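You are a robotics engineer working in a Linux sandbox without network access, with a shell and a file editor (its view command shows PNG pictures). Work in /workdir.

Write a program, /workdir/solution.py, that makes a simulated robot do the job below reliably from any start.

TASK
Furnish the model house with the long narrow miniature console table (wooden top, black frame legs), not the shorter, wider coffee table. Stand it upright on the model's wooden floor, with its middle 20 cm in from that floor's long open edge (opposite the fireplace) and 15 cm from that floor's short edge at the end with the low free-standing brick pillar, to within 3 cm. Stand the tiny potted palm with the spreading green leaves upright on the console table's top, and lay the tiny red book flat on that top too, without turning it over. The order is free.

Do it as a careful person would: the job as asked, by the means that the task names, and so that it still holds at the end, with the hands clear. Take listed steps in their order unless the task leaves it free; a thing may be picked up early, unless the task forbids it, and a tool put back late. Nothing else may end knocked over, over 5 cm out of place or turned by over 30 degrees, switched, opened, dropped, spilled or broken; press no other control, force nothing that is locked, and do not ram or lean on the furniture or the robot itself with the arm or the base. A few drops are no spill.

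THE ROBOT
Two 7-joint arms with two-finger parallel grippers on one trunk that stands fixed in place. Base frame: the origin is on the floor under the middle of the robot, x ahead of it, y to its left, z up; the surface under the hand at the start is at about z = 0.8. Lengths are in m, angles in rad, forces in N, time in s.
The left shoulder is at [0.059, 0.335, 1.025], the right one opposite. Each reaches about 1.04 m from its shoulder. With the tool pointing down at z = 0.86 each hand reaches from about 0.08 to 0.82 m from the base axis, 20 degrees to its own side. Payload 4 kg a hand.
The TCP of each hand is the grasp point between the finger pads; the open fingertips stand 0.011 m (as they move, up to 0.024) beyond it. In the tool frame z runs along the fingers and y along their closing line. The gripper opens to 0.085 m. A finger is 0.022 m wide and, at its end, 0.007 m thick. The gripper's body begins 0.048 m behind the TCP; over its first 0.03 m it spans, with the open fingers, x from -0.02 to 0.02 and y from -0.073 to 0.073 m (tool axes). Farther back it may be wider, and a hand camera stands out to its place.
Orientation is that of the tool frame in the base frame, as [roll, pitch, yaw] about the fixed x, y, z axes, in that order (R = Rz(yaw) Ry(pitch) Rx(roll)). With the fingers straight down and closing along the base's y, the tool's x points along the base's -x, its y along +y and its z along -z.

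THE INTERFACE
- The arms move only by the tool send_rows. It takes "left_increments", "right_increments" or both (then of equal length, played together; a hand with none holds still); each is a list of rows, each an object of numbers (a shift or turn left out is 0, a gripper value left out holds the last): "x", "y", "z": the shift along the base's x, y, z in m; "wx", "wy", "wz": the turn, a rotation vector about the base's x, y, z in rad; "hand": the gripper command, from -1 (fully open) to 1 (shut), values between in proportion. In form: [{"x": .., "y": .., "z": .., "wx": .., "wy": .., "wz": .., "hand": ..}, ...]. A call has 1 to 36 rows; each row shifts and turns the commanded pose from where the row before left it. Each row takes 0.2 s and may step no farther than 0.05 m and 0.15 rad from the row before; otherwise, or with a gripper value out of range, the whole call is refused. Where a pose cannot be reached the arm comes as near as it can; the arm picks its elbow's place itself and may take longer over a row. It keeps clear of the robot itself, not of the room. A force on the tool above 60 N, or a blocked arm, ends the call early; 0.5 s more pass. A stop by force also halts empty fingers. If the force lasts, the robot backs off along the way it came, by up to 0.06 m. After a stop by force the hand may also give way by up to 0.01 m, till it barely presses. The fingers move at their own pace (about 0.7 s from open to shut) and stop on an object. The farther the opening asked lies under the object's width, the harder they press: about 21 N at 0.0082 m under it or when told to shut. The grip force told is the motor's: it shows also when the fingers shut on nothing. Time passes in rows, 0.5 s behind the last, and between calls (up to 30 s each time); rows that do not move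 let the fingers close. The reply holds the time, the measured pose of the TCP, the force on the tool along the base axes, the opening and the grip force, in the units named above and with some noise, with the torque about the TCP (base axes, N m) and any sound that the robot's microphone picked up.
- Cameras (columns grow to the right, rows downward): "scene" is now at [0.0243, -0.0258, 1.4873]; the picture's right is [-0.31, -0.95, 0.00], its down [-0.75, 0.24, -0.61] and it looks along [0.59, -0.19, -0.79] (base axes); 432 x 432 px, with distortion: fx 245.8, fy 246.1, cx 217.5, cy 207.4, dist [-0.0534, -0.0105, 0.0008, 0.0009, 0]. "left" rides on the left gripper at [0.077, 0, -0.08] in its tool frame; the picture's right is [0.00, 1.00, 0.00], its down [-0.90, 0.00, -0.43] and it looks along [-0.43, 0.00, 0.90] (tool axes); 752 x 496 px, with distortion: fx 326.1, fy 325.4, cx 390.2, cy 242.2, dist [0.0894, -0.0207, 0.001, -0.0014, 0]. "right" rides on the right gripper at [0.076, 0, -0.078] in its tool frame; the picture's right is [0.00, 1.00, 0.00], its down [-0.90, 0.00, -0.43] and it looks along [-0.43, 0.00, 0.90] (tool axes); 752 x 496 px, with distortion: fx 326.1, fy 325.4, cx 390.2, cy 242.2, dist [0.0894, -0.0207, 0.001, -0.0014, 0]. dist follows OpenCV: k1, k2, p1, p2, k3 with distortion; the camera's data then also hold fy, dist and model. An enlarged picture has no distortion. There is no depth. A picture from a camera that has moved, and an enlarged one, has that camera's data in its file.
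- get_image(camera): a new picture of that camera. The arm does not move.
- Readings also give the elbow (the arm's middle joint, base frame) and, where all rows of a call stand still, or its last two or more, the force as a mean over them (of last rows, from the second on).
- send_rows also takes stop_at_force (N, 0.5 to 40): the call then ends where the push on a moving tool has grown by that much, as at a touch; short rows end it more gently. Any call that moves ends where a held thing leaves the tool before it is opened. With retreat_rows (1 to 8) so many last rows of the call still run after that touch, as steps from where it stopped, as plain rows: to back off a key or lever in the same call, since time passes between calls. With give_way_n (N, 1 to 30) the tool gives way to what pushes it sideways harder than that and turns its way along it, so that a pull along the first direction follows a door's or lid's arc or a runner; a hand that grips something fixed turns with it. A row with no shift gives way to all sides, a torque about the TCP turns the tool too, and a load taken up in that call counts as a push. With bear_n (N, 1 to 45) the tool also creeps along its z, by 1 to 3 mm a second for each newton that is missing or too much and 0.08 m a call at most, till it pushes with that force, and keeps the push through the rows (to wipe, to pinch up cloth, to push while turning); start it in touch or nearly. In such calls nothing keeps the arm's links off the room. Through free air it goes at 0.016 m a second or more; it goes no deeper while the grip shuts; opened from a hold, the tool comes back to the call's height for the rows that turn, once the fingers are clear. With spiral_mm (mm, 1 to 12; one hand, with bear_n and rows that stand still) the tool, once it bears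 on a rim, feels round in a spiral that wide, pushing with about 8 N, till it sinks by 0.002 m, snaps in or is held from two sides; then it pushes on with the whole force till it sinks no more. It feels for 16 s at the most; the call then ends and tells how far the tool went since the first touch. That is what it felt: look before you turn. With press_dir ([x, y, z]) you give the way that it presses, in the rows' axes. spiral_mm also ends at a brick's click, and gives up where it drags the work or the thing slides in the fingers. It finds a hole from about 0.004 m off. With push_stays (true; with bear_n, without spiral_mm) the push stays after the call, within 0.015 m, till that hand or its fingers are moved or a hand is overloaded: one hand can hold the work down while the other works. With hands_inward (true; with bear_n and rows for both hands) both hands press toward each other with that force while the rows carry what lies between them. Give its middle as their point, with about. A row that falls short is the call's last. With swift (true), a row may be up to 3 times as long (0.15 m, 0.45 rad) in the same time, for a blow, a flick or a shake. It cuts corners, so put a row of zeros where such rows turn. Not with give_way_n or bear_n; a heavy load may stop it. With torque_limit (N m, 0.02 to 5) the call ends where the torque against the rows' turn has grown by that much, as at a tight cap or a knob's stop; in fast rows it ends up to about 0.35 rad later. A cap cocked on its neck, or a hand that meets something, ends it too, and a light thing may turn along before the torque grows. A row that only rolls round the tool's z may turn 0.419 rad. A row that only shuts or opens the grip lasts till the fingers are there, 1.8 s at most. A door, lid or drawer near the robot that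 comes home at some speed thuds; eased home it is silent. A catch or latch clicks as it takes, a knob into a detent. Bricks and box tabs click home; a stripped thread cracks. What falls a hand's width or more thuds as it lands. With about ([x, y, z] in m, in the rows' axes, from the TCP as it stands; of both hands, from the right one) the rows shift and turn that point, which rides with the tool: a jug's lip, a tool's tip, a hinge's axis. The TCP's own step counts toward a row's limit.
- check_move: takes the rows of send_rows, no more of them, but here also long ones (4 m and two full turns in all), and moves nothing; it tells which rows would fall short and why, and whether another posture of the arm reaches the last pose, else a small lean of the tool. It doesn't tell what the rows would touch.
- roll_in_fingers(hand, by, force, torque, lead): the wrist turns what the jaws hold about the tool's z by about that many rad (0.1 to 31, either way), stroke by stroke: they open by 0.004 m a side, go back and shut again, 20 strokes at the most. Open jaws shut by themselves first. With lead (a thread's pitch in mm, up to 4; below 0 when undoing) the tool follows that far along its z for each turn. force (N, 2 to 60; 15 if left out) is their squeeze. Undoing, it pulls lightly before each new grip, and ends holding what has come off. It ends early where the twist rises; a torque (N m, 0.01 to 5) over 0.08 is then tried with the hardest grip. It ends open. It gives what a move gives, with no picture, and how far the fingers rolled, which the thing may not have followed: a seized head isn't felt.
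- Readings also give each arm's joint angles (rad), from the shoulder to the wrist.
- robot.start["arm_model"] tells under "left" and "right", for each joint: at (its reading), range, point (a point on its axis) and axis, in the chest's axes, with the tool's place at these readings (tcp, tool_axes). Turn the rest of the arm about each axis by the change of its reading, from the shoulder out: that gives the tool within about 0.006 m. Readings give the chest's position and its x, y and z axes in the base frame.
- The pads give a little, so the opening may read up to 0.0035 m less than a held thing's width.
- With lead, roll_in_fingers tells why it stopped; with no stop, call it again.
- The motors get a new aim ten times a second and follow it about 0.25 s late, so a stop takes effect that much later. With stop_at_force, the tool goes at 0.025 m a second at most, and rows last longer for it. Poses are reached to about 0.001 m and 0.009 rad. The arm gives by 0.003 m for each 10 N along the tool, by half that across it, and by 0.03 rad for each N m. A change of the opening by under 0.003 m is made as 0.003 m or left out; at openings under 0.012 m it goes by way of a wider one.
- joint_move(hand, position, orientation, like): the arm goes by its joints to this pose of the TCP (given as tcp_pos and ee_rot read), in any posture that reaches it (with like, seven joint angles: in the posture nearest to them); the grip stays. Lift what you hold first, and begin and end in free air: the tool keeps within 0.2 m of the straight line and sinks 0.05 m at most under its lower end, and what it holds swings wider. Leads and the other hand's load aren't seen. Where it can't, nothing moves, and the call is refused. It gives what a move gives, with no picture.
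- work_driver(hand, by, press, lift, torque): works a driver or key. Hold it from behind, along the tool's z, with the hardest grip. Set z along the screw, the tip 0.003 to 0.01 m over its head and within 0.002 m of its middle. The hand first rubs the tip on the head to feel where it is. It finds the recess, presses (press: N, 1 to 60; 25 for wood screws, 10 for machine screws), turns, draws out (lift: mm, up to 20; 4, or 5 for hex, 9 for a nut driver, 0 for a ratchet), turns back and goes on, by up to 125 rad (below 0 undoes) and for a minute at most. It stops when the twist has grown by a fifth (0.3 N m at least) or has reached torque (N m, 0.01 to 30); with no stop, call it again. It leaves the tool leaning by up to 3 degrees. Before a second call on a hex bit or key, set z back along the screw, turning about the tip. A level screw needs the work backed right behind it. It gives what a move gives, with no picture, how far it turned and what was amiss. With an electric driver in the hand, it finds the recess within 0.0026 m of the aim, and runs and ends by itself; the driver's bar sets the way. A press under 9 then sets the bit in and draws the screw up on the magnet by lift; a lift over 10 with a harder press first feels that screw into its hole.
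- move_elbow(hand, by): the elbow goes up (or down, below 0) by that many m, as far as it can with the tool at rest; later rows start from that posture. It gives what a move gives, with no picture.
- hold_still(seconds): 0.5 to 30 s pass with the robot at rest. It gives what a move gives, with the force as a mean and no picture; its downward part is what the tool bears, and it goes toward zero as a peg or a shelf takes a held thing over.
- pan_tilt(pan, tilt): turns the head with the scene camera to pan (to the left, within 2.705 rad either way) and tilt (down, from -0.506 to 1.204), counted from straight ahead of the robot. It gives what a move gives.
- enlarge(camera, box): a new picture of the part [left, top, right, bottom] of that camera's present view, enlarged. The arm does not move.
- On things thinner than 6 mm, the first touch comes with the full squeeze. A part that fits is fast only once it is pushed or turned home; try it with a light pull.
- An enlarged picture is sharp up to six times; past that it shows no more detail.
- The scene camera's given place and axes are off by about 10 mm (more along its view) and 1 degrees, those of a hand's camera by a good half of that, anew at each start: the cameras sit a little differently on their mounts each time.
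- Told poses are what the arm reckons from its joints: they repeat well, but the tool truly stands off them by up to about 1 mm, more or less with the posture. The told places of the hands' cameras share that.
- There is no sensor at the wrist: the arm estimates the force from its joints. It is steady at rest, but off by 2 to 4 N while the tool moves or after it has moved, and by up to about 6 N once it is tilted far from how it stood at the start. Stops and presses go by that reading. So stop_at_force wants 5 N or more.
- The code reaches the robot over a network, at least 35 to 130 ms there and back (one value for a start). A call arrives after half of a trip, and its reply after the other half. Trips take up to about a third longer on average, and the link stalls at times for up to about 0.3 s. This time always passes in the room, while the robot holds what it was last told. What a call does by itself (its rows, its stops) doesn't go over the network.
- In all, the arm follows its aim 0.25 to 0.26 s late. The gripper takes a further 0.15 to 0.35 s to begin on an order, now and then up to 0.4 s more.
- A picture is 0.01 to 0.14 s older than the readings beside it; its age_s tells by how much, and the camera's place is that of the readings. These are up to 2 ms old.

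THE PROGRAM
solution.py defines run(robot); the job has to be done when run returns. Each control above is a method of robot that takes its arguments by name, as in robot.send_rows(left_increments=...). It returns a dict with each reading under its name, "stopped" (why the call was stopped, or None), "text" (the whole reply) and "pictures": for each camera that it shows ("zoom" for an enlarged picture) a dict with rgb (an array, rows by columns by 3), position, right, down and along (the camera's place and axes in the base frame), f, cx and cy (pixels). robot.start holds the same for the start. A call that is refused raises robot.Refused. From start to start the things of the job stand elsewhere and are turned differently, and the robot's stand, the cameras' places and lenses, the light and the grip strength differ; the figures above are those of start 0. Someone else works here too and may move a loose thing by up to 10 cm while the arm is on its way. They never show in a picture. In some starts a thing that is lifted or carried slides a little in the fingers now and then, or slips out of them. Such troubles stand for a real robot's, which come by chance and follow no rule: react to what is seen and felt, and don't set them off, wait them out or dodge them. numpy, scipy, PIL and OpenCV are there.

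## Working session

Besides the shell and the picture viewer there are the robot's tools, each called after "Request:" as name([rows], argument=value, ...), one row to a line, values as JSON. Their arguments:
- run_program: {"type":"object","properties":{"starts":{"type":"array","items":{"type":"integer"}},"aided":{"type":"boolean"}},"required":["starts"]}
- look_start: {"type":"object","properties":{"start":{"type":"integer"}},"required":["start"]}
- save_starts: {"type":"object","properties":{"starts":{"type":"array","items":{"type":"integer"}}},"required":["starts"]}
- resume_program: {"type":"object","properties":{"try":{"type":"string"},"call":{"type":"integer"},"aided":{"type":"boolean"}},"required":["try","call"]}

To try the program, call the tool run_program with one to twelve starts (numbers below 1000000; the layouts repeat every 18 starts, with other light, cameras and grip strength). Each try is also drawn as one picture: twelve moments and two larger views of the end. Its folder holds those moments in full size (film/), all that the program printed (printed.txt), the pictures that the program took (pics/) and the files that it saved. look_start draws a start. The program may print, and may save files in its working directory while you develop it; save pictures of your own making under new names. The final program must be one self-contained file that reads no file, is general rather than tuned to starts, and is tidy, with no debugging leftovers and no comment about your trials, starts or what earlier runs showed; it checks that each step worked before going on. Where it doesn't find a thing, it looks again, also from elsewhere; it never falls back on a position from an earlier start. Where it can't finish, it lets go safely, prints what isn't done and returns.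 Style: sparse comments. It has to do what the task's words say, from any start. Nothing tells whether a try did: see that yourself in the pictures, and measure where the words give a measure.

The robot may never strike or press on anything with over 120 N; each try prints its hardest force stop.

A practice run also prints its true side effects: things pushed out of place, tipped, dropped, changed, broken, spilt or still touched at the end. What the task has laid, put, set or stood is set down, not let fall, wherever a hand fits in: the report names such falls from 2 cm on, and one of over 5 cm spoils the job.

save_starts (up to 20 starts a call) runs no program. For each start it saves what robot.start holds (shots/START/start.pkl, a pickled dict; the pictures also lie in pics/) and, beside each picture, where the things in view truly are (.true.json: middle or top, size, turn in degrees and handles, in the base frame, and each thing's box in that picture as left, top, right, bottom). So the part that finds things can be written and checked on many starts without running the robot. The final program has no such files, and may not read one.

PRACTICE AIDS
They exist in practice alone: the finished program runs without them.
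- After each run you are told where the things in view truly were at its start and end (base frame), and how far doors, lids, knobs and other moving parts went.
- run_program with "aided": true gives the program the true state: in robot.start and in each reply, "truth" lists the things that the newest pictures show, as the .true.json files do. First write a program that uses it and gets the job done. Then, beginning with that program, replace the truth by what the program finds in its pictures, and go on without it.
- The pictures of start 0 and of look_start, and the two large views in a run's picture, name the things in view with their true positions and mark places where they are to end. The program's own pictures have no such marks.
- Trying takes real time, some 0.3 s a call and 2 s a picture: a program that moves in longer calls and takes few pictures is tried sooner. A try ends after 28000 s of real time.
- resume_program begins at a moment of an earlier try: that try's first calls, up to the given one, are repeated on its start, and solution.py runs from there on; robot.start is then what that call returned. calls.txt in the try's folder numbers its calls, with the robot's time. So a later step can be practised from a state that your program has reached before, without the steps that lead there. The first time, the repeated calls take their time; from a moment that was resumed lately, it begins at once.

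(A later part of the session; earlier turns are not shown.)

```bash
cd /workdir && cat src/a_head.py src/e_arm.py src/z_dev.py
```

```text
"""Furnish the model house: console table on its floor, red book and potted palm on the table's top."""
import contextlib
import itertools
from dataclasses import dataclass, replace

import cv2
import numpy as np
from scipy import ndimage, optimize, sparse, spatial
from scipy.sparse import csgraph
from scipy.spatial.transform import Rotation

TABLE, BOOK, PALM = "console table", "red book", "potted palm"
SIZE = {TABLE: np.array([0.122, 0.023, 0.037]),
        BOOK: np.array([0.016, 0.012, 0.0035]),
        PALM: np.array([0.021, 0.017, 0.021])}
HEADROOM = {TABLE: 0.014, BOOK: 0.008, PALM: 0.008}
FALLEN_PALM_SIZE = np.array([0.023, 0.021, 0.013])
GREY, WOOD, DARK = "grey", "wood", "dark"
FLOOR_THICKNESS, LEAF_HEIGHT, BAR = 0.012, 0.0172, 0.002
BENCH_GUESS = 0.8
TRIES = 20

# Places in the house are told as distances from the floor's long open edge and from its short edge.
GOAL, CLEARING = np.array([0.20, 0.15]), np.array([0.18, 0.055])
WAY_OUT, TOPPLE = 1.2, 0.48
# The brickwork on the fireplace's side, too plain and too tall for the stereo: both ranges and the height.
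WALLS = [(0.268, 0.39, 0.008, 0.025, 0.055), (0.33, 0.39, 0.02, 0.09, 0.195), (0.365, 0.39, 0.09, 0.22, 0.055),
         (0.30, 0.39, 0.215, 0.45, 0.025), (0.322, 0.39, 0.225, 0.45, 0.125), (0.325, 0.39, 0.285, 0.40, 0.3)]

SHOULDER = np.array([0.059, 0.335, 1.025])
WRIST_TO_TCP, TCP_TO_TIPS, WRIST_REACH = 0.3095, 0.024, 0.727
FULL_OPENING = 0.085
CAMERA = np.array([0.077, 0, -0.08])
CAMERA_HEIGHT, TRAVEL_HEIGHT = 0.35, 0.25
UP = np.array([0, 0, 1.0])

# Camera x, y and the tool's heading and tilt.
SURVEY = [(0.53, 0.16, 1.4, 0.1), (0.60, 0.205, 1.4, 0.1), (0.53, 0.25, 1.4, 0.1), (0.60, 0.295, 1.4, 0.1),
          (0.53, 0.34, 1.4, 0.1), (0.62, 0.15, 0.0, 0.3), (0.60, 0.13, -1.4, 0.3), (0.53, 0.095, -1.4, 0.3),
          (0.60, 0.05, -1.4, 0.3), (0.64, -0.01, -1.4, 0.3), (0.60, -0.07, -1.4, 0.3), (0.53, 0.0, -1.4, 0.3),
          (0.52, -0.08, -1.4, 0.3), (0.45, -0.04, -1.4, 0.2), (0.38, -0.02, -1.4, 0.1), (0.44, 0.04, -1.4, 0.2),
          (0.37, 0.07, -1.4, 0.1), (0.45, 0.12, -1.4, 0.1), (0.40, 0.17, -1.4, 0.1)]


class Setback(Exception):
    """A step did not work out; the job goes on from a fresh look."""


def yawed(angle):
    return Rotation.from_euler("z", angle).as_matrix()


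def pitched(angle):
    return Rotation.from_euler("y", angle).as_matrix()


def tool_axes(angles):
    """Fingers down, camera toward the heading; a positive tilt leans the wrist away from the camera."""
    heading, tilt, roll = angles
    return Rotation.from_euler("ZYX", [heading, -tilt, roll]).as_matrix() * [1, -1, -1]


def wrap(angle, period=2 * np.pi):
    return (angle + period / 2) % period - period / 2


def azimuth(point):
    return np.arctan2(point[1] - SHOULDER[1], point[0] - SHOULDER[0])


def spare_reach(tcp, axes):
    return WRIST_REACH - np.linalg.norm(tcp - WRIST_TO_TCP * axes[:, 2] - SHOULDER, axis=-1)


def within_reach(tcp, angles):
    """The pose, drawn in toward the shoulder as far as need be."""
    while spare_reach(tcp, tool_axes(angles)) < 0.002:
        tcp = tcp - 0.002 * yawed(azimuth(tcp))[:, 0]
    return tcp, angles


def tool_angles(axes, point):
    """Inverse of tool_axes, with the heading inside the last joint's range at that point."""
    heading, pitch, roll = Rotation.from_matrix(axes * [1, -1, -1]).as_euler("ZYX")
    return np.array([azimuth(point) + wrap(heading - azimuth(point)), -pitch, roll])


class Arm:
    """The left arm with its gripper and camera."""

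    def __init__(self, robot):
        self.robot, self.reading = robot, robot.start
        self.lens = robot.start["pictures"]["left"]
        self.mount, self.asked = np.zeros(6), FULL_OPENING

    @property
    def tcp(self):
        return np.array(self.reading["left_tcp_pos"])

    @property
    def axes(self):
        return Rotation.from_euler("xyz", self.reading["left_ee_rot"]).as_matrix()

    @property
    def angles(self):
        return tool_angles(self.axes, self.tcp)

    @property
    def width(self):
        return self.reading["left_width"]

    def lift_elbow(self):
        """Leaning the hand swings the elbow out over the bench's tall things; this brings it back up."""
        reach = self.tcp - WRIST_TO_TCP * self.axes[:, 2] - SHOULDER
        plane = yawed(np.arctan2(reach[1], reach[0])) @ pitched(-np.arcsin(reach[2] / np.linalg.norm(reach)))
        _, out, up = (self.reading["left_elbow"] - SHOULDER) @ plane
        if abs(out) > 0.12:
            with contextlib.suppress(self.robot.Refused):
                self.reading = self.robot.move_elbow(hand="left", by=float(np.hypot(out, up) - up))

    def send(self, side, poses, **options):
        """Plays the poses, one a row, and lets the arm settle. Tells why it stopped early, if it did."""
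        here = self.reading[side + "_tcp_pos"], Rotation.from_euler("xyz", self.reading[side + "_ee_rot"]).as_matrix()
        rows = [dict(zip(("x", "y", "z", "wx", "wy", "wz"),
                         np.r_[b[0] - a[0], Rotation.from_matrix(b[1] @ a[1].T).as_rotvec()].tolist()))
                for a, b in zip([here] + poses, poses + poses[-1:])]
        rows.append({"x": 0.0})
        swinging = side == "left" and not options and any(is_steep(axes) for _, axes in poses)
        count = 6 if swinging else 36
        for first in range(0, len(rows), count):
            if side == "left" and not options:
                self.lift_elbow()
            self.reading = self.robot.send_rows(**{side + "_increments": rows[first:first + count]}, **options)
            if self.reading["stopped"]:
                return self.reading["stopped"]
        return None

    def play(self, waypoints, step, **options):
        poses, last = [], np.r_[self.tcp, self.angles]
        for position, angles in waypoints:
            goal = np.r_[position, angles]
            count = max(np.linalg.norm(goal[:3] - last[:3]) / step, np.abs(goal[3:] - last[3:]).sum() / 0.13, 1)
            poses += [(p[:3], tool_axes(p[3:])) for p in np.linspace(last, goal, int(np.ceil(count)) + 1)[1:]]
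            last = goal
        return self.send("left", poses, **options)

    def follow(self, waypoints, step=0.04, **options):
        stopped = self.play(waypoints, step, **options)
        if stopped or np.linalg.norm(self.tcp - waypoints[-1][0]) > 0.006:
            raise Setback(f"the hand did not get there: {stopped or 'out of reach'}")

    def touch_down(self, expected, beyond):
        """Creeps down to a little beyond the expected height; true if something held the hand up."""
        bottom = np.r_[self.tcp[:2], expected - beyond], self.angles
        for _ in range(4):
            before = self.tcp[2]
            if not self.play([bottom], 0.001, stop_at_force=5):
                return False
            if self.tcp[2] < expected + 0.0025 or self.tcp[2] > before - 0.001:
                break
        return True

    def holding(self):
        return self.reading["left_gripper_force"] > 6 and self.width > self.asked + 0.0008

    def set_opening(self, opening):
        command = float(np.clip(1 - 2 * opening / FULL_OPENING, -1, 1))
        self.reading = self.robot.send_rows(left_increments=[{"hand": command}])
        self.asked = opening

    def look(self, target=None, span=None, over_fingers=True):
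        """Enlarges a span around the target, or else all that the open fingers leave free."""
        f, cx, cy = (self.lens[k] for k in ("f", "cx", "cy"))
        rows, columns = self.lens["rgb"].shape[:2]
        lowest = cy + 0.18 * f if over_fingers else rows
        u, v, half = cx, 0, lowest / 2 * columns / rows
        if target is not None:
            x, y, z = (target - self.tcp) @ self.axes - CAMERA
            depth = 0.903 * z - 0.43 * x
            u, v = cx + f * y / depth, cy - f * (0.903 * x + 0.43 * z) / depth
            half = min(half, f * span / 2 / depth)
        tall = half * rows / columns
        u, v = np.clip(u, half, columns - half), np.clip(v, tall, lowest - tall)
        reply = self.robot.enlarge(camera="left", box=[round(k) for k in (u - half, v - tall, u + half, v + tall)])
        return View(reply["pictures"]["zoom"], self.mount)

    def get_ready(self):
        """Folds the right arm up out of the way and gives the left one a posture with room in every joint."""
        shoulder = SHOULDER * [1, -1, 1]
        position = np.array(self.reading["right_tcp_pos"])
        bearing = np.arctan2(*(position - shoulder)[1::-1])
        start = Rotation.from_euler("xyz", self.reading["right_ee_rot"]).as_matrix()
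        poses, last = [], np.r_[position, bearing, 0]

        def axes(turn, pitch):
            return Rotation.from_euler("ZY", [turn, -pitch]).as_matrix() @ yawed(-bearing) @ start

        for turn, pitch, wrist in ((bearing, 0.9, [0.3, 0, 0.5]), (-0.3, 1.2, [0.18, 0, 0.55])):
            goal = np.r_[shoulder + yawed(turn) @ wrist + WRIST_TO_TCP * axes(turn, pitch)[:, 2], turn, pitch]
            poses += [(p[:3], axes(*p[3:])) for p in np.linspace(last, goal, 19)[1:]]
            last = goal
        self.send("right", poses)
        self.reading = self.robot.joint_move(
            hand="left", position=[0.5, 0.15, 1.08], like=[0.3, 0.45, 0, 1.45, 0, 1.25, 0],
            orientation=Rotation.from_matrix(tool_axes([0, 0.25, 0])).as_euler("xyz").tolist())


# ---- development harness ----
import pickle, time, traceback
_run = run
import sys, types
sys.modules['t'] = _m = types.ModuleType('t')
for _k, _c in list(globals().items()):
    if isinstance(_c, type) and _c.__module__ == __name__: _c.__module__ = 't'; setattr(_m, _k, _c)
def run(robot):
    out = open('dev.txt', 'w'); el = open('elbow.txt', 'w'); truth = {}; keep = []; n = [0]
    KEY = {TABLE: 'miniature console table', PALM: 'miniature potted palm', BOOK: 'miniature book'}
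    def log(*a):
        print('#%d' % n[0], *[np.round(x, 4).tolist() if isinstance(x, np.ndarray) else x for x in a], file=out, flush=True)
    def note(x):
        for t in x.get('truth') or []:
            if t['name'] == 'miniature book' and any(abs(t['centre'][0] - a - dx) < .003 and abs(t['centre'][1] - b - dy) < .003 for a, b in ((.664, .137), (.67, .164)) for dx in (0, -.05) for dy in (0, .05, .1)): continue
            truth[t['name']] = t
    def tr(name):
        t = truth.get(KEY[name]); return t and (t['centre'], t['yaw'], t['tilt'])
    class W:
        start = robot.start; Refused = robot.Refused
        def __getattr__(s, k):
            def f(**kw):
                x = getattr(robot, k)(**kw); n[0] += 1; note(x)
                if x.get('left_elbow'): print(n[0], k, kw.get('by', ''), x['left_elbow'], x['left_joint angles'], x['left_tcp_pos'], file=el, flush=True)
                if n[0] > 1500: raise SystemError('too long')
                if x.get('stopped'): log('   stop:', x['stopped'][:75], x.get('left_tcp_pos'), x.get('left_width'), x.get('left_gripper_force'))
                return x
            return f
    note(robot.start)
    if 'left' not in robot.start.get('pictures', {}): robot.start['pictures'] = robot.get_image(camera='left')['pictures']
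    if robot.start['t'] > 20: Arm.get_ready = lambda s: None
    def hook(cls, name, after):
        old = getattr(cls, name) if cls else globals()[name]
        def new(*a, **k):
            t = time.time()
            try: r = old(*a, **k)
            except Setback as e:
                if name in ('take', 'set_down', 'locate', 'inspect', 'survey'): log('SETBACK in', name, e)
                raise
            after(r, *a); return r
        setattr(cls, name, new) if cls else globals().__setitem__(name, new)
    def took(r, job, scan):
        log('scan', len(scan.views), *[(k[-5:] + '!' * int(t.fallen), t.place.round(4).tolist(), round(np.degrees(t.yaw)), round(np.degrees(np.arccos(min(t.axes[2, 2], 1)))), tr(k) or '') for k, t in r.items()])
        pickle.dump((scan, dict(truth), job.bench, job.floor, job.arm.mount), open('scan%03d.pkl' % n[0], 'wb'))
    hook(Job, 'take_in', took)
    hook(Job, 'survey', lambda r, j: log('survey', round(j.bench, 4), j.floor.spot(GOAL), j.arm.mount * 1e3))
    hook(Job, 'inspect', lambda r, j: log('undone', j.undone))
    hook(None, 'plan_grasp', lambda g, t, c, f: log('grasp', t.name, g.tcp, tool_angles(g.axes, g.tcp), round(g.width, 4), round(g.opening, 4), 'left', g.turns_left, 'rate %.1f' % Room(c, f, t.place).rate(g.tcp, g.axes, g.opening)))
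    hook(None, 'offset_in_close_up', lambda r, *a: log('offset', r))
    def held(tag):
        def f(r, j, *a):
            name = j.load.name; v = j.arm.look(j.arm.tcp + j.arm.axes[:, 2] * .014, .12 if name == TABLE else .05, False) if 'truth' in robot.start else None
            log(tag, name, j.arm.tcp, j.arm.angles, j.arm.width, j.arm.reading['left_gripper_force'], tr(name))
            keep.append((tag, name, v, j.arm.tcp, j.arm.axes, tr(name))); pickle.dump(keep, open('held.pkl', 'wb'))
        return f
    hook(Job, 'take', held('picked')); hook(Job, 'carry', held('carried'))
    def way(r, load, *a):
        p = np.array([w[0] + tool_axes(w[1]) @ load.foot for w in r]); log('way', len(p), 'len %.2f' % np.linalg.norm(np.diff(p, axis=0), axis=1).sum(), 'z', ((p[::3, 2] - .8) * 1e3).round().astype(int))
        pickle.dump((load, a[0], a[1], a[2], p), open('way%03d.pkl' % n[0], 'wb'))
    hook(None, 'plan_carry', way)
    hook(None, 'plan_placing', lambda r, *a: log('place', r[0], round(r[1], 2)))
    hook(Arm, 'touch_down', lambda r, arm, e, b: log('touch', r, 'off %.1f' % ((arm.tcp[2] - e) * 1e3)))
    try: _run(W())
    except Exception: log(traceback.format_exc()); print('CRASH', traceback.format_exc()[-300:])
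```

```bash
cd /workdir && cat src/f_job.py src/d_plan.py
```

```text
class Job:
    def __init__(self, robot):
        self.arm = Arm(robot)
        self.bench, self.tint, self.floor = BENCH_GUESS, None, None
        self.mapped = np.empty((0, 3))
        self.last_seen, self.doubted = {}, np.zeros(3)
        self.table = self.load = None
        self.undone = [TABLE, BOOK, PALM]
        self.tries_left = dict.fromkeys(self.undone, TRIES)
        self.setbacks = 0

    @property
    def cloud(self):
        return np.vstack([self.mapped, self.floor.walls()])

    def column(self, tcp, angles):
        """Waypoints straight up to the travel height, drawn in toward the shoulder where reach runs out."""
        heights = np.arange(self.bench + TRAVEL_HEIGHT, tcp[2] + 0.01, -0.035)[::-1]
        return [within_reach(np.r_[tcp[:2], z], angles) for z in heights]

    def rise(self):
        waypoints = self.column(self.arm.tcp, self.arm.angles)
        if waypoints:
            self.arm.follow(waypoints)
        if self.arm.width < FULL_OPENING - 0.005:
            self.arm.set_opening(FULL_OPENING)

    def views_from(self, stations, target=None, span=None):
        self.rise()
        views = []
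        for x, y, heading, tilt in stations:
            angles = np.array([heading, tilt, 0])
            self.arm.follow([within_reach([x, y, self.bench + CAMERA_HEIGHT] - tool_axes(angles) @ CAMERA, angles)])
            views.append(self.arm.look(target, span))
        return views

    def take_in(self, scan):
        """Puts a scan into the map and names the things of the job that it shows."""
        high = scan.points[:, 2] > self.bench + 0.03
        fresh = np.vstack([scan.points[~high]] + clusters(scan.points[high], 0.008))
        # Nothing on the open floor is this tall; such points are plank lines taken for one another.
        over_floor = (abs(self.floor.inset(fresh) - [0.205, 0.11]) < [0.1, 0.105]).all(1)
        fresh, old = fresh[~over_floor | (fresh[:, 2] < self.bench + 0.085)], self.mapped
        confirmed = spatial.cKDTree(fresh).query(old, distance_upper_bound=0.012)[0] < 1
        self.mapped = np.vstack([old[~scan.covers(old) | (confirmed & (old[:, 2] > self.bench + 0.075))], fresh])
        things = (find_table(scan, self.floor), find_flat_book(scan) or find_standing_book(scan, self.floor),
                  find_palm(scan, self.floor))
        things = {thing.name: thing for thing in things if thing}
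        self.last_seen.update({name: thing.place for name, thing in things.items()})
        return things

    def survey(self):
        """Looks over the bench and the house; the first time, this also calibrates the camera."""
        views = self.views_from(SURVEY)
        if self.floor:
            return self.take_in(Scan(views, self.bench, self.tint))
        self.arm.mount, features = calibrate(views)
        self.tint = np.median([view.chroma()[::8, ::8] for view in views[:6]], (0, 1, 2))
        self.bench = np.percentile(features[:, 2], 15)
        scan = Scan(views, self.bench, self.tint)
        levels = scan.points[abs(scan.points[:, 2] - self.bench) < 0.005, 2]
        self.bench = max(np.arange(levels.min(), levels.max(), 0.0002), key=lambda z: (abs(levels - z) < 0.0008).sum())
        self.floor = find_floor(scan, self.bench)
        if not self.floor:
            raise Setback("the floor's corner by the low pillar was not seen")
        return self.take_in(scan)

    def scan(self, point, span=0.32, twist=0.0):
        """Four views of a point that keep the hand off the chimney; after each setback from other places."""
        twist = wrap(twist + 0.55 * self.setbacks, np.pi / 2)
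        inset = self.floor.inset(point)
        over = self.floor.spot(np.minimum(inset, [0.23, 0.2])) if (inset > 0.12).all() else point
        distance, bearing = np.linalg.norm((over - SHOULDER)[:2]), azimuth(over)
        tilt = 0.2 + 1.8 * max(distance - 0.69, 0)
        heading = bearing + (1.4 if distance < 0.47 or over[1] > 0.28 else 0)
        offsets = np.array([[-1, -1, 0], [1, -1, 0], [1, 1, 0], [-1, 1, 0]]) * [0.04, 0.045, 0] @ yawed(twist).T
        places = over + (offsets - [CAMERA_HEIGHT * np.tan(tilt - 0.17), 0, 0]) @ yawed(heading).T
        views = self.views_from([(x, y, heading, tilt) for x, y, _ in places], point + 0.015 * UP, span)
        return self.take_in(Scan(views, self.bench, self.tint))

    def searches(self, name):
        """Ever wider looks for a thing, yielding what each one shows."""
        middle = self.last_seen.get(name, np.array([0.55, 0.1, self.bench]))
        yield self.scan(middle, 0.5, 0.6)
        yield self.survey()
        places = [np.array([x, y, self.bench]) for x in (0.38, 0.55, 0.72) for y in np.arange(-0.25, 0.36, 0.2)]
        for place in sorted(places, key=lambda p: np.linalg.norm(p - middle)):
            if np.linalg.norm((place - SHOULDER)[:2]) < 0.8:
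                yield self.scan(place, 0.5)

    def locate(self, name):
        """A fresh, centred look at the thing and at what stands round it."""
        searches = self.searches(name)
        for _ in range(4):
            point = self.last_seen.get(name)
            thing = None if point is None else self.scan(point).get(name)
            if thing and np.linalg.norm((thing.place - point)[:2]) < 0.03:
                return thing
            if not thing and not any(name in things for things in searches):
                self.tries_left[name] -= TRIES // 2
                break
        raise Setback(f"the {name} was not found")

    def squeeze(self, thing, width):
        """Shuts the fingers step by step, just enough for a firm hold."""
        arm, narrowest = self.arm, 0.01 if thing.fallen else 0.015
        for opening in width - (0.0065 if thing.name == BOOK else 0.0035) - 0.0032 * np.arange(5):
            arm.set_opening(max(opening, 0))
            if opening < narrowest or (arm.holding() and arm.width > arm.asked + 0.0018):
                break
        return arm.holding()

    def belonging_to(self, thing, points):
        if thing.name != TABLE:
            return thing.contains(points, 0.008 if thing.on_edge else 0.003 if thing.name == BOOK else 0.004)
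        x, _, z = thing.local(points).T
        return thing.contains(points, 0.007) & ((z > 0.025) | ((abs(x) > 0.053) & (z > -0.005)))

    def take(self, thing):
        arm, name = self.arm, thing.name
        cloud = self.cloud
        grasp = plan_grasp(thing, cloud[~self.belonging_to(thing, cloud)], self.floor)
        tcp, back, left = grasp.tcp, -grasp.axes[:, 2], -grasp.axes[:, 1]
        angles = tool_angles(grasp.axes, tcp)
        hover = within_reach(tcp + 0.03 * back + 0.015 * UP, angles)
        arm.set_opening(grasp.opening)
        arm.follow(self.column(*hover)[::-1] + [hover], 0.03)
        target, span = thing.at(thing.size[2] * UP), 0.07
        if name == TABLE:
            target, span = target + 0.035 * grasp.axes[:, 0] * (not thing.fallen), 0.2 if thing.fallen else 0.16
        view = arm.look(target, span, over_fingers=False)
        view.sort_colours(self.tint)
        offset = offset_in_close_up(view, thing, left)
        # A close-up that fails again, where a fresh scan has shown the thing again, is itself at fault.
        if offset is None and np.linalg.norm(thing.place - self.doubted) > 0.004:
            self.doubted = thing.place
            raise Setback(f"the {name} is no longer where it was seen")
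        if thing.on_edge and not title_shows(view, thing.at(thing.size[2] / 2 * UP)):
            grasp.rest.axes = grasp.rest.axes @ pitched(-2 * TOPPLE)
        shift = (offset or 0) * left
        above = tcp + shift + (0 if grasp.over_ground is None else 0.004) * UP
        arm.follow([(above + 0.028 * back, angles), (above, angles)], 0.006, stop_at_force=8)
        if grasp.over_ground is not None:
            if arm.touch_down(tcp[2] - grasp.over_ground, 0.0035):
                shift[2] = arm.tcp[2] + grasp.over_ground - tcp[2]
            arm.follow([(tcp + shift, angles)])
        self.load = grasp.load(grasp.rest, arm.tcp - shift, arm.axes)
        if not self.squeeze(thing, grasp.width):
            low = thing.foot[2] < self.floor.ground_at(thing.foot) + 0.01
            if name == BOOK and low and not thing.on_edge and not is_steep(grasp.axes):
                self.slide_clear(thing)
            raise Setback(f"the fingers missed the {name}")
        gone = self.belonging_to(thing, self.mapped)
        if name == TABLE and not thing.fallen:
            gone |= self.belonging_to(thing, self.mapped - 0.017 * UP)
        self.mapped = self.mapped[~gone]
        return grasp

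    def slide_clear(self, book):
        """The fingertips have ridden up on the book: draws it toward barer ground."""
        arm, cloud = self.arm, self.cloud
        edges = spatial.cKDTree(cloud[~book.contains(cloud, 0.006), :2])
        room = Room(cloud[~book.contains(cloud, 0.003)], self.floor, book.foot + 0.003 * UP)
        shifts = [0.016 * yawed(angle)[:, 0] for angle in np.arange(16) * np.pi / 8]
        shifts = [shift for shift in shifts if room.rate(arm.tcp + shift, arm.axes, arm.width) > 2]
        shift = max(shifts, key=lambda s: edges.query((book.foot + s)[:2], 8)[0][-1], default=np.zeros(3))
        arm.follow([(arm.tcp + shift, arm.angles), (arm.tcp + shift + 0.012 * UP, arm.angles)], 0.004)

    def carry(self, tcp, angles):
        """Brings the load to just over its place."""
        arm, load = self.arm, self.load
        over = tcp + HEADROOM[load.name] * UP
        for _ in range(3):
            way = plan_carry(load, (arm.tcp, arm.angles), (tcp, angles), self.cloud, self.floor.ground_at)
            stopped = arm.play(way + [(over, angles)], 0.018)
            foot = arm.tcp + arm.axes @ load.foot
            self.last_seen[load.name] = np.r_[foot[:2], self.floor.ground_at(foot)]
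            if not arm.holding():
                raise Setback(f"the {load.name} slipped out")
            if not stopped:
                break
        if np.linalg.norm(arm.tcp - over) > 0.005:
            raise Setback(f"the {load.name} could not be brought to its place")

    def set_down(self, options, sequels=()):
        arm, load, width = self.arm, self.load, self.arm.width
        foot, yaw = plan_placing(load, options, self.cloud, self.floor, sequels)
        tcp, axes = load.tool_pose(foot, yaw)
        self.carry(tcp, tool_angles(axes, tcp))
        if load.name == PALM and foot[2] > self.floor.corner[2] + 0.02 and abs(arm.width - width) > 0.0007:
            raise Setback(f"the {PALM} has tilted in the fingers")
        if not arm.touch_down(tcp[2], 0.008):
            raise Setback(f"nothing bears the {load.name}")
        self.let_go()

    def let_go(self):
        arm, load, self.load = self.arm, self.load, None
        arm.set_opening(load.opening)
        arm.follow([(arm.tcp - 0.03 * arm.axes[:, 2], arm.angles)], 0.006)

    def places_for(self, name):
        """Where the thing may go, as foot, yaw and price."""
        if name == TABLE:
            floor = self.floor
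            return [(floor.spot(GOAL + shift), floor.yaw + k * np.pi / 2, 4 * (k % 2) + 400 * np.hypot(*shift))
                    for shift in itertools.product((0, -0.008, 0.008), repeat=2) for k in range(4)]
        along = self.table.axes[:, 0] * np.sign(self.table.axes[:, 0] @ (self.table.foot - SHOULDER))
        best = -0.034 if name == BOOK else 0.005
        # The palm's yaw is free, so the fingers get to close across the top.
        closing = self.load.frame[1]
        yaw = self.table.yaw + (np.arctan2(closing[0], closing[1]) if name == PALM else 0)
        return [(self.table.at(SIZE[TABLE][2] * UP) + shift * along, yaw + k * np.pi / 2,
                 60 * abs(shift - best) + 2 * (k % 2)) for shift in np.arange(-0.045, 0.046, 0.005) for k in range(4)]

    def clearing(self):
        """Places on the open floor before the table's place that bear the whole load."""
        floor, options = self.floor, []
        for shift, turn in itertools.product(np.mgrid[-4:5, -1:5].reshape(2, -1).T * 0.02, np.arange(24) * np.pi / 12):
            if CLEARING[1] + shift[1] - abs(yawed(WAY_OUT + turn)[1]) @ self.load.size / 2 > 0.02:
                options.append((floor.spot(CLEARING + shift), floor.yaw + WAY_OUT + turn, 20 * np.hypot(*shift)))
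        return options

    def handle(self, thing):
        """Puts the thing in its place; a fallen one is turned in the clearing, or laid there ready for that."""
        grasp = self.take(thing)
        if not thing.fallen:
            self.set_down(self.places_for(thing.name))
            return
        sequels = [turning.load(grasp.rest, turning.tcp, turning.axes) for turning in turning_grasps(thing)
                   if turning.turns_left == grasp.turns_left - 1]
        self.set_down(self.clearing(), sequels)

    def in_place(self, thing):
        if not thing or thing.fallen:
            return False
        if thing.name == TABLE:
            level = thing.axes[2, 2] > 0.985 and abs(thing.axes[2, 0]) < 0.02
            return level and np.linalg.norm(thing.foot - self.floor.spot(GOAL)) < 0.02
        return self.table and (abs(self.table.local(thing.foot) - SIZE[TABLE][2] * UP) < [0.054, 0.008, 0.004]).all()

    def inspect(self):
        """Looks at the table's place and notes what is left to do."""
        things = self.scan(self.floor.spot(GOAL), 0.3)
        self.table = things.get(TABLE)
        self.undone = [name for name in (TABLE, BOOK, PALM) if not self.in_place(things.get(name))]

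    def recover(self):
        """Sets down whatever is still held, in the clearing or else right below, and draws the hand up."""
        arm = self.arm
        if self.load and arm.holding():
            try:
                self.set_down(self.clearing())
            except Setback:
                if self.load and arm.holding():
                    arm.touch_down(self.bench - (arm.axes @ self.load.foot)[2], 0.003)
        if self.load:
            self.let_go()
        self.rise()

    def step(self):
        """Checks the work so far and takes on the next thing; false when there is nothing more to try."""
        self.recover()
        if not self.floor:
            self.survey()
        self.inspect()
        due = [TABLE] if TABLE in self.undone else self.undone
        for name in due:
            if self.tries_left[name] > 0:
                self.tries_left[name] -= 1
                thing = self.locate(name)
                if self.in_place(thing):
                    raise Setback(f"the looks at the {name} disagree")
                self.handle(thing)
                return True
        return False


def run(robot):
    job = Job(robot)
    with contextlib.suppress(robot.Refused):
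        job.arm.get_ready()
    while job.setbacks < 2 * TRIES:
        try:
            if not job.step():
                break
        except (Setback, robot.Refused) as setback:
            job.setbacks += 1
            print("Setback:", setback)
    with contextlib.suppress(Setback, robot.Refused):
        job.recover()
    print("Not done: " + ", ".join(job.undone) if job.undone else "Done.")


def hand_boxes(opening):
    """Boxes round the gripper and its camera, as low and high corners in tool axes from the fingertips."""
    half = opening * 500
    # Millimetres: from and to above the tips, behind, ahead, to each side.
    parts = np.array([(0, 6, 11.5, 11.5, half + 7), (6, 37, 11.5, 11.5, half + 14), (37, 50, 14.5, 14.5, half + 34),
                      (50, 62, 14.5, 14.5, half + 41), (62, 78, 20, 20, half + 50), (78, 104, 20, 20, 69),
                      (104, 150, 52, 40, 69), (104, 150, 0, 104, 14), (150, 210, 52, 40, 69), (150, 210, 0, 90, 46),
                      (210, 300, 52, 90, 69)]) / 1000
    start, end, behind, ahead, side = parts.T
    return np.stack([np.column_stack([-behind, -side, -end]), np.column_stack([ahead, side, -start])], 1)


def corners(box):
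    return np.array(list(itertools.product(*box.T)))


def gaps(points, tcp, axes, opening):
    local = np.float32((points - tcp) @ axes - [0, 0, TCP_TO_TIPS]).T
    return np.min([np.maximum(low[:, None] - local, local - high[:, None]).max(0)
                   for low, high in np.float32(hand_boxes(opening))], 0)


def is_steep(axes):
    return -axes[2, 2] < np.cos(0.52)


class Room:
    """All that stands higher than a place and could meet a hand there, as columns of points."""

    def __init__(self, cloud, floor, place):
        self.floor, self.level = floor, place[2]
        distance = np.linalg.norm((cloud - place)[:, :2], axis=1)
        order = [k for k in np.argsort(-cloud[:, 2]) if cloud[k, 2] > self.level + 0.003 and distance[k] < 0.36]
        cell = np.where(distance[order] < 0.06, 0.0015, 0.005)[:, None]
        tops = cloud[order][np.unique(np.round(cloud[order, :2] / cell) * cell, axis=0, return_index=True)[1]]
        columns = np.vstack([tops - drop * UP for drop in np.arange(0, 0.3, 0.01)])
        self.points = columns[columns[:, 2] > self.level + 0.003]

    def lean_price(self, tcp, axes):
        """A steep lean is for the clearing alone, with the wrist out of the house."""
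        if not is_steep(axes):
            return 0
        askew = abs(wrap(np.arctan2(-axes[1, 2], -axes[0, 2]) - self.floor.yaw - WAY_OUT))
        away = abs(self.floor.inset(tcp) - CLEARING)
        allowed = -axes[2, 2] > 0.4 and askew < 0.6 and (away < [0.09, 0.07]).all()
        return 4 * askew + 40 * np.linalg.norm(away) if allowed else np.inf

    def rate(self, tcp, axes, opening):
        """Rates the hand's clearance at that pose; minus infinity where it does not fit or reach."""
        price = self.lean_price(tcp, axes)
        if price == np.inf or spare_reach(tcp + 0.03 * UP, axes) < 0:
            return -np.inf
        twist = abs(tool_angles(axes, tcp)[0] - azimuth(tcp))
        if twist > 2.5:
            return -np.inf
        across = np.linalg.norm((self.points - tcp) @ axes[:, :2], axis=1)
        points = self.points[across < 0.13]
        millimetres = gaps(points, tcp, axes, opening) * 1000
        flat = points[:, 2] < self.level + 0.0055
        tall, low = (np.sort(np.r_[millimetres[part], 99, 99])[1] for part in (~flat, flat))
        if tall < -1:
            return -np.inf
        return min(tall, 4) * 2 + min(tall, 10) * 0.5 + np.clip(low, -3, 2) * 0.6 - 0.3 * twist - price


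@dataclass
class Load:
    """A held thing as it is to be set down: its foot and its axes in the tool frame."""
    name: str
    size: np.ndarray
    foot: np.ndarray
    frame: np.ndarray
    opening: float

    def tool_pose(self, foot, yaw):
        axes = yawed(yaw) @ self.frame.T
        return foot - axes @ self.foot, axes

    def bodies(self, axes):
        """Corners of the thing's and the hand's boxes, from the thing's foot in base axes."""
        own = corners(self.size * np.array([[-0.5, -0.5, 0], [0.5, 0.5, 1]])) @ self.frame.T
        hand = [corners(box) + [0, 0, TCP_TO_TIPS] - self.foot for box in hand_boxes(self.opening - 0.007)]
        return [body @ axes.T for body in [own] + hand]


@dataclass
class Grasp:
    """A pose of the tool on a thing, and that thing told from the side that is to come down."""
    tips: np.ndarray
    axes: np.ndarray
    width: float
    price: float
    rest: Thing
    turns_left: int
    over_ground: float = None
    opening: float = 0.04

    @property
    def tcp(self):
        return self.tips - TCP_TO_TIPS * self.axes[:, 2]

    def load(self, rest, tcp, axes):
        return Load(rest.name, rest.size, (rest.foot - tcp) @ axes, axes.T @ rest.axes, self.opening)


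def grasps_from_above(thing):
    def grasp(turn, tilt, shift, height, width, lowest, price):
        axes = thing.axes @ tool_axes([turn, tilt, 0])
        middle = thing.at(yawed(turn) @ [shift, 0, height])
        if thing.name == PALM and not (thing.fallen and abs(np.sin(turn)) > 0.5):
            middle += axes[:, 1] * extent((thing.points - middle) @ axes[:, 1])[0]
        tips = middle + axes[:, 2] * (height - lowest - 0.011 * abs(np.sin(tilt))) / np.cos(tilt)
        return Grasp(tips, axes, width, price + 6 * abs(tilt), thing, int(thing.fallen),
                     None if thing.name == TABLE else lowest)

    tilts, quarters = (0, 0.15, -0.15, 0.3), list(enumerate(np.arange(4) * np.pi / 2))
    if thing.name == TABLE:
        return [grasp(turn, tilt, shift, 0.034, thing.size[1], 0.021, 120 * abs(shift))
                for turn, tilt, shift in itertools.product((0, np.pi), tilts + (0.45,), np.arange(-3, 4) * 0.012)
                if not thing.fallen]
    if thing.on_edge:
        return []
    if thing.name == BOOK:
        return [grasp(turn, tilt, shift + np.clip(tilt / 40, -0.007, 0.007), 0.002, thing.size[1 - k % 2], 0,
                      k % 2 + 24 * abs(tilt) + 300 * abs(shift))
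                for (k, turn), tilt in itertools.product(quarters, (0, 0.1, 0.2, -0.2, 0.35, -0.35, 0.5))
                for shift in np.arange(-2, 3) * (0.003 if abs(tilt) < 0.15 else 0.0015)]
    if thing.fallen:
        return [grasp(turn + skew, tilt, shift + 0.004 * np.cos(turn), 0.006, thing.size[1 - k % 2], 0.001,
                      4 * (k % 2) + 6 * abs(skew) + 300 * abs(shift))
                for (k, turn), skew, tilt, shift in itertools.product(quarters, (0, 0.25, -0.25), tilts,
                                                                      np.arange(-2, 3) * 0.004)]
    return [grasp(turn, tilt, shift, 0.014, extent(thing.points @ yawed(thing.yaw + turn)[:, 1])[1] + 0.0024, 0.002,
                  1.5 * abs(np.sin(2 * turn)) + 0.7 * abs(np.cos(turn)) + 400 * abs(shift))
            for turn, tilt, shift in itertools.product(np.arange(24) * np.pi / 12, tilts, (0, 0.003, -0.003))]


def leg_grasps(table):
    """Grasps on a leg frame, closing along the table's length, so that leaning the tool rolls the table."""
    # Heading and tilt in the table's cross-section, the tips' place there, and quarter turns left afterwards.
    holds = [(0, -0.66, 0.010, 0.0083, 0), (np.pi, 0.91, 0.006, 0.010, 0), (0, -1.57, -0.005, 0.008, 1),
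             (np.pi, 1.57, -0.005, 0.008, 1), (0, -2.23, 0, 0.017, 1), (np.pi, 2.48, 0, 0.017, 1),
             (0, -np.pi, 0, 0.018, 2)]
    length, width, height = table.size
    grasps = []
    for side, end, (heading, tilt, across, up, turns) in itertools.product((-1, 1), (-1, 1), holds):
        section = table.axes @ yawed(side * np.pi / 2)
        axes = section @ pitched(turns * np.pi / 2)
        size = np.array([height, length, width] if turns == 1 else [width, length, height])
        rest = Thing(TABLE, table.at(height / 2 * UP) - size[2] / 2 * axes[:, 2], axes, size)
        tips = table.foot + section @ [across, end * (length - BAR) / 2, up]
        grasps.append(Grasp(tips, section @ tool_axes([heading, tilt, 0]), BAR, 0, rest, turns))
    return [grasp for grasp in grasps if grasp.rest.axes[2, 2] < 0.9 or not is_steep(grasp.axes)]


def turning_grasps(thing):
    """Grasps with the wrist leaning so far that leaning it the other way turns a fallen thing over."""
    if thing.name == TABLE:
        return leg_grasps(thing)
    if thing.name == PALM:
        rest = Thing(PALM, thing.at([-0.011, 0, 0.004]), thing.axes @ pitched(1.36), SIZE[PALM])
        axes = thing.axes @ tool_axes([np.pi, 0.79, 0])
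        return [Grasp(thing.at([-0.0036, 0, 0.0085]), axes, thing.size[1], 0, rest, 0, 0.0007)]
    if thing.on_edge:
        return [Grasp(thing.foot + axes @ [shift, 0, thing.size[2] - 0.0065], axes @ tool_axes([0, 0, 0]),
                      thing.size[1], 300 * abs(shift), replace(thing, axes=axes @ pitched(TOPPLE)), 0)
                for axes in (thing.axes, thing.axes @ yawed(np.pi)) for shift in (0, 0.005, -0.005)]
    # The book is let go on end and well past upright, so that it tips onto its back.
    return [Grasp(thing.foot + axes @ [-0.002, 0, 0.0097], axes @ tool_axes([np.pi, 1.08, 0]), thing.size[1], 0,
                  Thing(BOOK, thing.foot + axes @ [-0.0122, 0, 0.0037], axes @ pitched(1.87), np.full(3, 0.02)), 0, 0)
            for axes in (thing.axes, thing.axes @ yawed(np.pi))]


def plan_grasp(thing, cloud, floor):
    room = Room(cloud, floor, thing.place)
    # Under a fingertip even a veneer is too much for the thin book, so every edge near it counts.
    edges = cloud[thing.contains(cloud, 0.03) & ~thing.contains(cloud, 0.006), :2]
    edges = np.insert(edges, 2, thing.foot[2] + 0.0015, -1)
    options = grasps_from_above(thing) + (turning_grasps(thing) if thing.fallen else [])
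    best = (-np.inf, None)
    for grasp, (slack, extra) in itertools.product(options, ((0.01, 0), (0.006, 1))):
        opening = max(grasp.width, 0.007) + slack
        rating = room.rate(grasp.tcp, grasp.axes, opening) - grasp.price - extra - 25 * grasp.turns_left
        if thing.name == BOOK and rating > best[0]:
            rating -= min(np.sum(gaps(edges, grasp.tcp, grasp.axes, opening) < 0.001) / 8, 7)
        if rating > best[0]:
            best = rating, replace(grasp, opening=opening)
    if best[1] is None:
        raise Setback(f"no room to take the {thing.name}")
    return best[1]


def plan_placing(load, options, cloud, floor, sequels=()):
    """Picks among (foot, yaw, price) the one with the most room, also for one of the holds that are to follow."""
    room = Room(cloud, floor, np.mean([foot for foot, _, _ in options], 0))
    margin, best = 0.012 if load.name == TABLE else 0.004, (-np.inf, None)
    for foot, yaw, price in options:
        if room.lean_price(*load.tool_pose(foot, yaw)) == np.inf:
            continue
        if sequels:
            price -= max(-25, *(room.rate(*hold.tool_pose(foot, yaw), hold.opening) for hold in sequels))
        rating = room.rate(*load.tool_pose(foot, yaw), load.opening) - price if 15 - price > best[0] else -np.inf
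        if rating > best[0]:
            crowding = Thing(load.name, foot, yawed(yaw), load.size).contains(room.points, margin).sum()
            if crowding < 30 and rating - crowding / 3 > best[0]:
                best = rating - crowding / 3, (foot, yaw)
    if best[1] is None:
        raise Setback(f"no room to set the {load.name} down")
    return best[1]


def plan_carry(load, start, end, cloud, ground_at):
    """Waypoints that keep the load low: round things rather than over them, turning where there is room."""
    feet = [tcp + tool_axes(angles) @ load.foot for tcp, angles in (start, end)]
    detour = 0.18 if any(is_steep(tool_axes(angles)) for _, angles in (start, end)) else 0.08
    grid = Grid(feet, 0.004, detour + 0.12)
    cells = np.insert(grid.cells(), 2, 0, -1)
    ground = ground_at(cells)
    heights = ground.astype(np.float32)
    index = grid.index(cloud)
    inside = ((index >= 0) & (index < grid.shape)).all(1)
    np.maximum.at(heights, tuple(index[inside].T), cloud[inside, 2])
    between = (abs(cells - np.mean(feet, 0))[..., :2] < abs(feet[1] - feet[0])[:2] / 2 + detour).all(-1)

    def lowest(angles):
        """Least height of the foot over each cell, and the price of a step there."""
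        axes, level = tool_axes(angles), np.full(grid.shape, -np.inf)
        for body in load.bodies(axes):
            outline = cv2.convexHull(np.int32(np.round(body[:, 1::-1] / grid.cell)))
            radius = int(abs(outline).max()) + 2
            kernel = cv2.fillConvexPoly(np.zeros((2 * radius + 1,) * 2, np.uint8), outline + radius, 1)
            kernel = cv2.dilate(kernel, np.ones((3, 3), np.uint8))
            level = np.maximum(level, cv2.dilate(heights, kernel) - body[:, 2].min() + HEADROOM[load.name])
        tight = ndimage.maximum_filter(level, 5) - level > 0.01
        usable = between & (spare_reach(cells + level[..., None] * UP - axes @ load.foot, axes) > 0)
        return level, 1 + ((level - ground) / 0.02) ** 2 + 0.7 * tight + 1000 * ~usable

    numbers = np.arange(heights.size).reshape(grid.shape)
    links = [(numbers[:, :-1], numbers[:, 1:], 1), (numbers[:-1], numbers[1:], 1),
             (numbers[:-1, :-1], numbers[1:, 1:], 1.41), (numbers[:-1, 1:], numbers[1:, :-1], 1.41)]
    a, b, length = np.hstack([(p.ravel(), q.ravel(), np.full(p.size, d)) for p, q, d in links])
    a, b = a.astype(int), b.astype(int)
    turn = np.linspace(start[1], end[1], 2 + int(abs(end[1] - start[1]).sum() / 0.25))
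    stages = [lowest(angles) for angles in turn]
    searches = [csgraph.dijkstra(sparse.coo_matrix((length * (price.flat[a] + price.flat[b]) / 2, (a, b)),
                                                   shape=(heights.size,) * 2),
                                 directed=False, indices=numbers[tuple(grid.index(foot))], return_predecessors=True)
                for foot, (_, price) in zip(feet, (stages[0], stages[-1]))]
    turning_level, turning_price = np.max(stages, 0).reshape(2, -1)
    turning = np.argmin(searches[0][0] + searches[1][0] + 5 * len(turn) * turning_price)
    legs = []
    for foot, (_, angles), (level, _), (_, before) in zip(feet, (start, end), (stages[0], stages[-1]), searches):
        path = [turning]
        while before[path[-1]] >= 0:
            path.append(before[path[-1]])
        levels = level.flat[path]
        levels[0] = turning_level[turning]
        places = cells.reshape(-1, 3)[path] + ndimage.maximum_filter(levels, 9)[:, None] * UP
        places = np.vstack([places[::3], np.r_[foot[:2], places[-1, 2]]])
        legs.append([(place, angles) for place in places])
    turning = [(np.maximum(legs[0][0][0], legs[1][0][0]), angles) for angles in turn[1:-1]]
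    return [(place - tool_axes(angles) @ load.foot, angles) for place, angles in legs[0][::-1] + turning + legs[1]]
```

```bash
cd /workdir && cat runs/030_start141/dev.txt | cut -c1-200 | head -60; echo ----; grep -n move_elbow runs/030_start141/elbow.txt; cat runs/030_start141/printed.txt
```

```text
#40 scan 19 ('table!', [0.4877, -0.1641, 0.8115], -36, 86, ([0.488, -0.166, 0.824], 173.0, 90)) (' book', [0.6092, 0.1868, 0.7998], 121, 0, ([0.609, 0.187, 0.802], -150.0, 0)) (' palm', [0.6385, 0.134
#40 survey 0.8009 [0.4504, -0.1979, 0.8129] [2.475, 2.2346, -4.5058, -8.9966, 0.9531, -3.1263]
#48 scan 4 ('table!', [0.4886, -0.1662, 0.813], -36, 93, ([0.488, -0.166, 0.824], 173.0, 90))
#48 undone ['console table', 'red book', 'potted palm']
#56 scan 4 ('table', [0.4934, -0.1601, 0.799], -36, 0, ([0.488, -0.166, 0.824], 173.0, 90))
#56 grasp console table [0.492, -0.1592, 0.8458] [-0.6366, 0.1434, 0.0021] 0.023 0.033 left 0 rate -1.4
#59 offset None
#59 SETBACK in take the console table is no longer where it was seen
#69 scan 4 ('table!', [0.4888, -0.1665, 0.8128], -37, 91, ([0.488, -0.166, 0.824], 173.0, 90))
#69 undone ['console table', 'red book', 'potted palm']
#77 scan 4 ('table!', [0.4889, -0.1657, 0.8111], -37, 86, ([0.488, -0.166, 0.824], 173.0, 90))
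#77 grasp console table [0.4436, -0.1259, 0.8491] [0.9232, -0.5933, -0.0049] 0.002 0.017 left 0 rate 11.2
#85 offset 0.0
#88 picked console table [0.4436, -0.1269, 0.8497] [0.927, -0.593, 0.0006] 0.0024 25.9 ([0.489, -0.167, 0.824], 57.0, 90)
#88 place [0.4104, -0.1429, 0.8129] 1.46
#88 way 30 len 0.15 z [41, 42, 42, 42, 42, 42, 42, 42, 42, 30]
#99 carried console table [0.4728, -0.1238, 0.8518] [-1.674, 0.909, -0.0046] 0.0024 26.0 ([0.41, -0.142, 0.846], 84.0, 4)
#100    stop: stopped in row 20 (left hand): the force on the tool changed by as much as  [0.4734, -0.1239, 0.8371] 0.0024 26.4
#100 touch True off -0.7
#116 scan 4 ('table', [0.4116, -0.1395, 0.8126], 172, 0, ([0.41, -0.14, 0.831], 82.0, 0))
#116 undone ['console table', 'red book', 'potted palm']
#124 scan 4 ('table', [0.411, -0.1398, 0.8129], 172, 0, ([0.41, -0.14, 0.831], 82.0, 0))
#124 grasp console table [0.411, -0.1398, 0.8579] [-0.1484, -0.0, 0.0] 0.023 0.033 left 0 rate 14.0
#127 offset 0.0
#130 picked console table [0.4117, -0.1397, 0.8578] [-0.145, 0.002, 0.0016] 0.024 18.4 ([0.41, -0.14, 0.831], 81.0, 0)
#130 place [0.4504, -0.1979, 0.8129] 3.14
#130 way 8 len 0.07 z [30, 30, 30]
#132 carried console table [0.4504, -0.198, 0.8716] [0.002, -0.003, 0.0006] 0.024 18.3 ([0.449, -0.199, 0.844], 90.0, 0)
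#133    stop: stopped in row 18 (left hand): the force on the tool changed by as much as  [0.4507, -0.198, 0.8579] 0.0235 17.5
#133 touch True off 0.3
#145 scan 4 ('table', [0.4504, -0.1985, 0.8116], 0, 0, ([0.449, -0.199, 0.831], 90.0, 0))
#145 undone ['red book', 'potted palm']
#153 scan 4 (' book', [0.6093, 0.187, 0.7989], 120, 0, ([0.609, 0.187, 0.802], -150.0, 0)) (' palm', [0.6385, 0.1343, 0.7997], 26, 0, ([0.638, 0.135, 0.811], 30.0, 0))
#153 grasp red book [0.6063, 0.1922, 0.8229] [-1.0467, -0.0, 0.0] 0.012 0.018 left 0 rate 11.1
#156 offset -0.000231859852067425
#158    stop: stopped in row 7 (left hand): the force on the tool changed by as much as w [0.6065, 0.1915, 0.8246] 0.018 0.0
#158 touch True off 1.7
#161 picked red book [0.6063, 0.1922, 0.8247] [-1.049, -0.003, 0.0004] 0.0115 25.7 ([0.609, 0.187, 0.802], -150.0, 0)
#161 place [0.4254, -0.1985, 0.8486] 0.0
#161 way 44 len 0.48 z [12, 16, 16, 12, 9, 9, 9, 9, 9, 21, 22, 21, 22, 59, 60]
#163    stop: stopped in row 16 (left hand): the held thing left the tool; the commanded  [0.4354, -0.1679, 0.8826] 0.0024 0.0
#175 scan 4 ('table', [0.4504, -0.1983, 0.8116], 0, 0, ([0.449, -0.199, 0.831], 90.0, 0)) (' book!', [0.4361, -0.1603, 0.8118], 173, 0, ([0.436, -0.16, 0.814], -96.0, 180))
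#175 undone ['red book', 'potted palm']
#183 scan 4 ('table', [0.4504, -0.1985, 0.8114], 0, 0, ([0.449, -0.199, 0.831], 90.0, 0)) (' book!', [0.4359, -0.1603, 0.8103], 173, 0, ([0.436, -0.16, 0.814], -96.0, 180))
#183 grasp red book [0.4359, -0.1603, 0.8343] [-1.6865, -0.0, 0.0] 0.016 0.026 left 1 rate 9.9
#186 offset 5.069864136673889e-05
#188    stop: stopped in row 7 (left hand): the force on the tool changed by as much as w [0.4358, -0.1609, 0.8363] 0.0259 0.0
#188 touch True off 2.0
#191 picked red book [0.436, -0.1599, 0.8369] [-1.686, -0.0, -0.0016] 0.0161 26.5 ([0.436, -0.16, 0.814], -97.0, 180)
#191 place [0.5104, -0.0829, 0.8129] 4.34
#191 way 15 len 0.11 z [23, 23, 26, 26, 26]
#193 carried red book [0.5103, -0.0829, 0.8445] [-0.377, -0.002, 0.0016] 0.0161 26.9 ([0.51, -0.083, 0.822], -22.0, 180)
#194    stop: stopped in row 13 (left hand): the force on the tool changed by as much as  [0.5106, -0.0824, 0.8368] 0.0161 26.9
#194 touch True off -0.3
#206 scan 4 ('table', [0.4505, -0.1984, 0.8117], 0, 0, ([0.449, -0.199, 0.831], 90.0, 0)) (' book!', [0.511, -0.082, 0.8106], 68, 0, ([0.51, -0.083, 0.814], -22.0, 180))
#206 undone ['red book', 'potted palm']
#214 scan 4 ('table', [0.45, -0.1984, 0.8111], 180, 0, ([0.449, -0.199, 0.831], 90.0, 0)) (' book!', [0.5105, -0.0826, 0.8105], 68, 0, ([0.51, -0.083, 0.814], -22.0, 180))
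#214 grasp red book [0.5176, -0.0648, 0.8315] [-1.9497, 1.08, 0.0] 0.012 0.022 left 0 rate 9.8
#221 offset 0.00015873116572674744
#223    stop: stopped in row 7 (left hand): the force on the tool changed by as much as w [0.5182, -0.0653, 0.8333] 0.0221 0.1
----
57:95 move_elbow 0.028535201485610062 [0.294, 0.2431, 1.3641] [0.379, 0.637, -0.223, 1.848, -1.045, 0.305, 1.649] [0.5011, -0.0676, 0.8723]
Setback: the console table is no longer where it was seen
Setback: the red book slipped out
Setback: the red book slipped out
Setback: the hand did not get there: out of reach
Setback: the hand did not get there: out of reach
Done.
```

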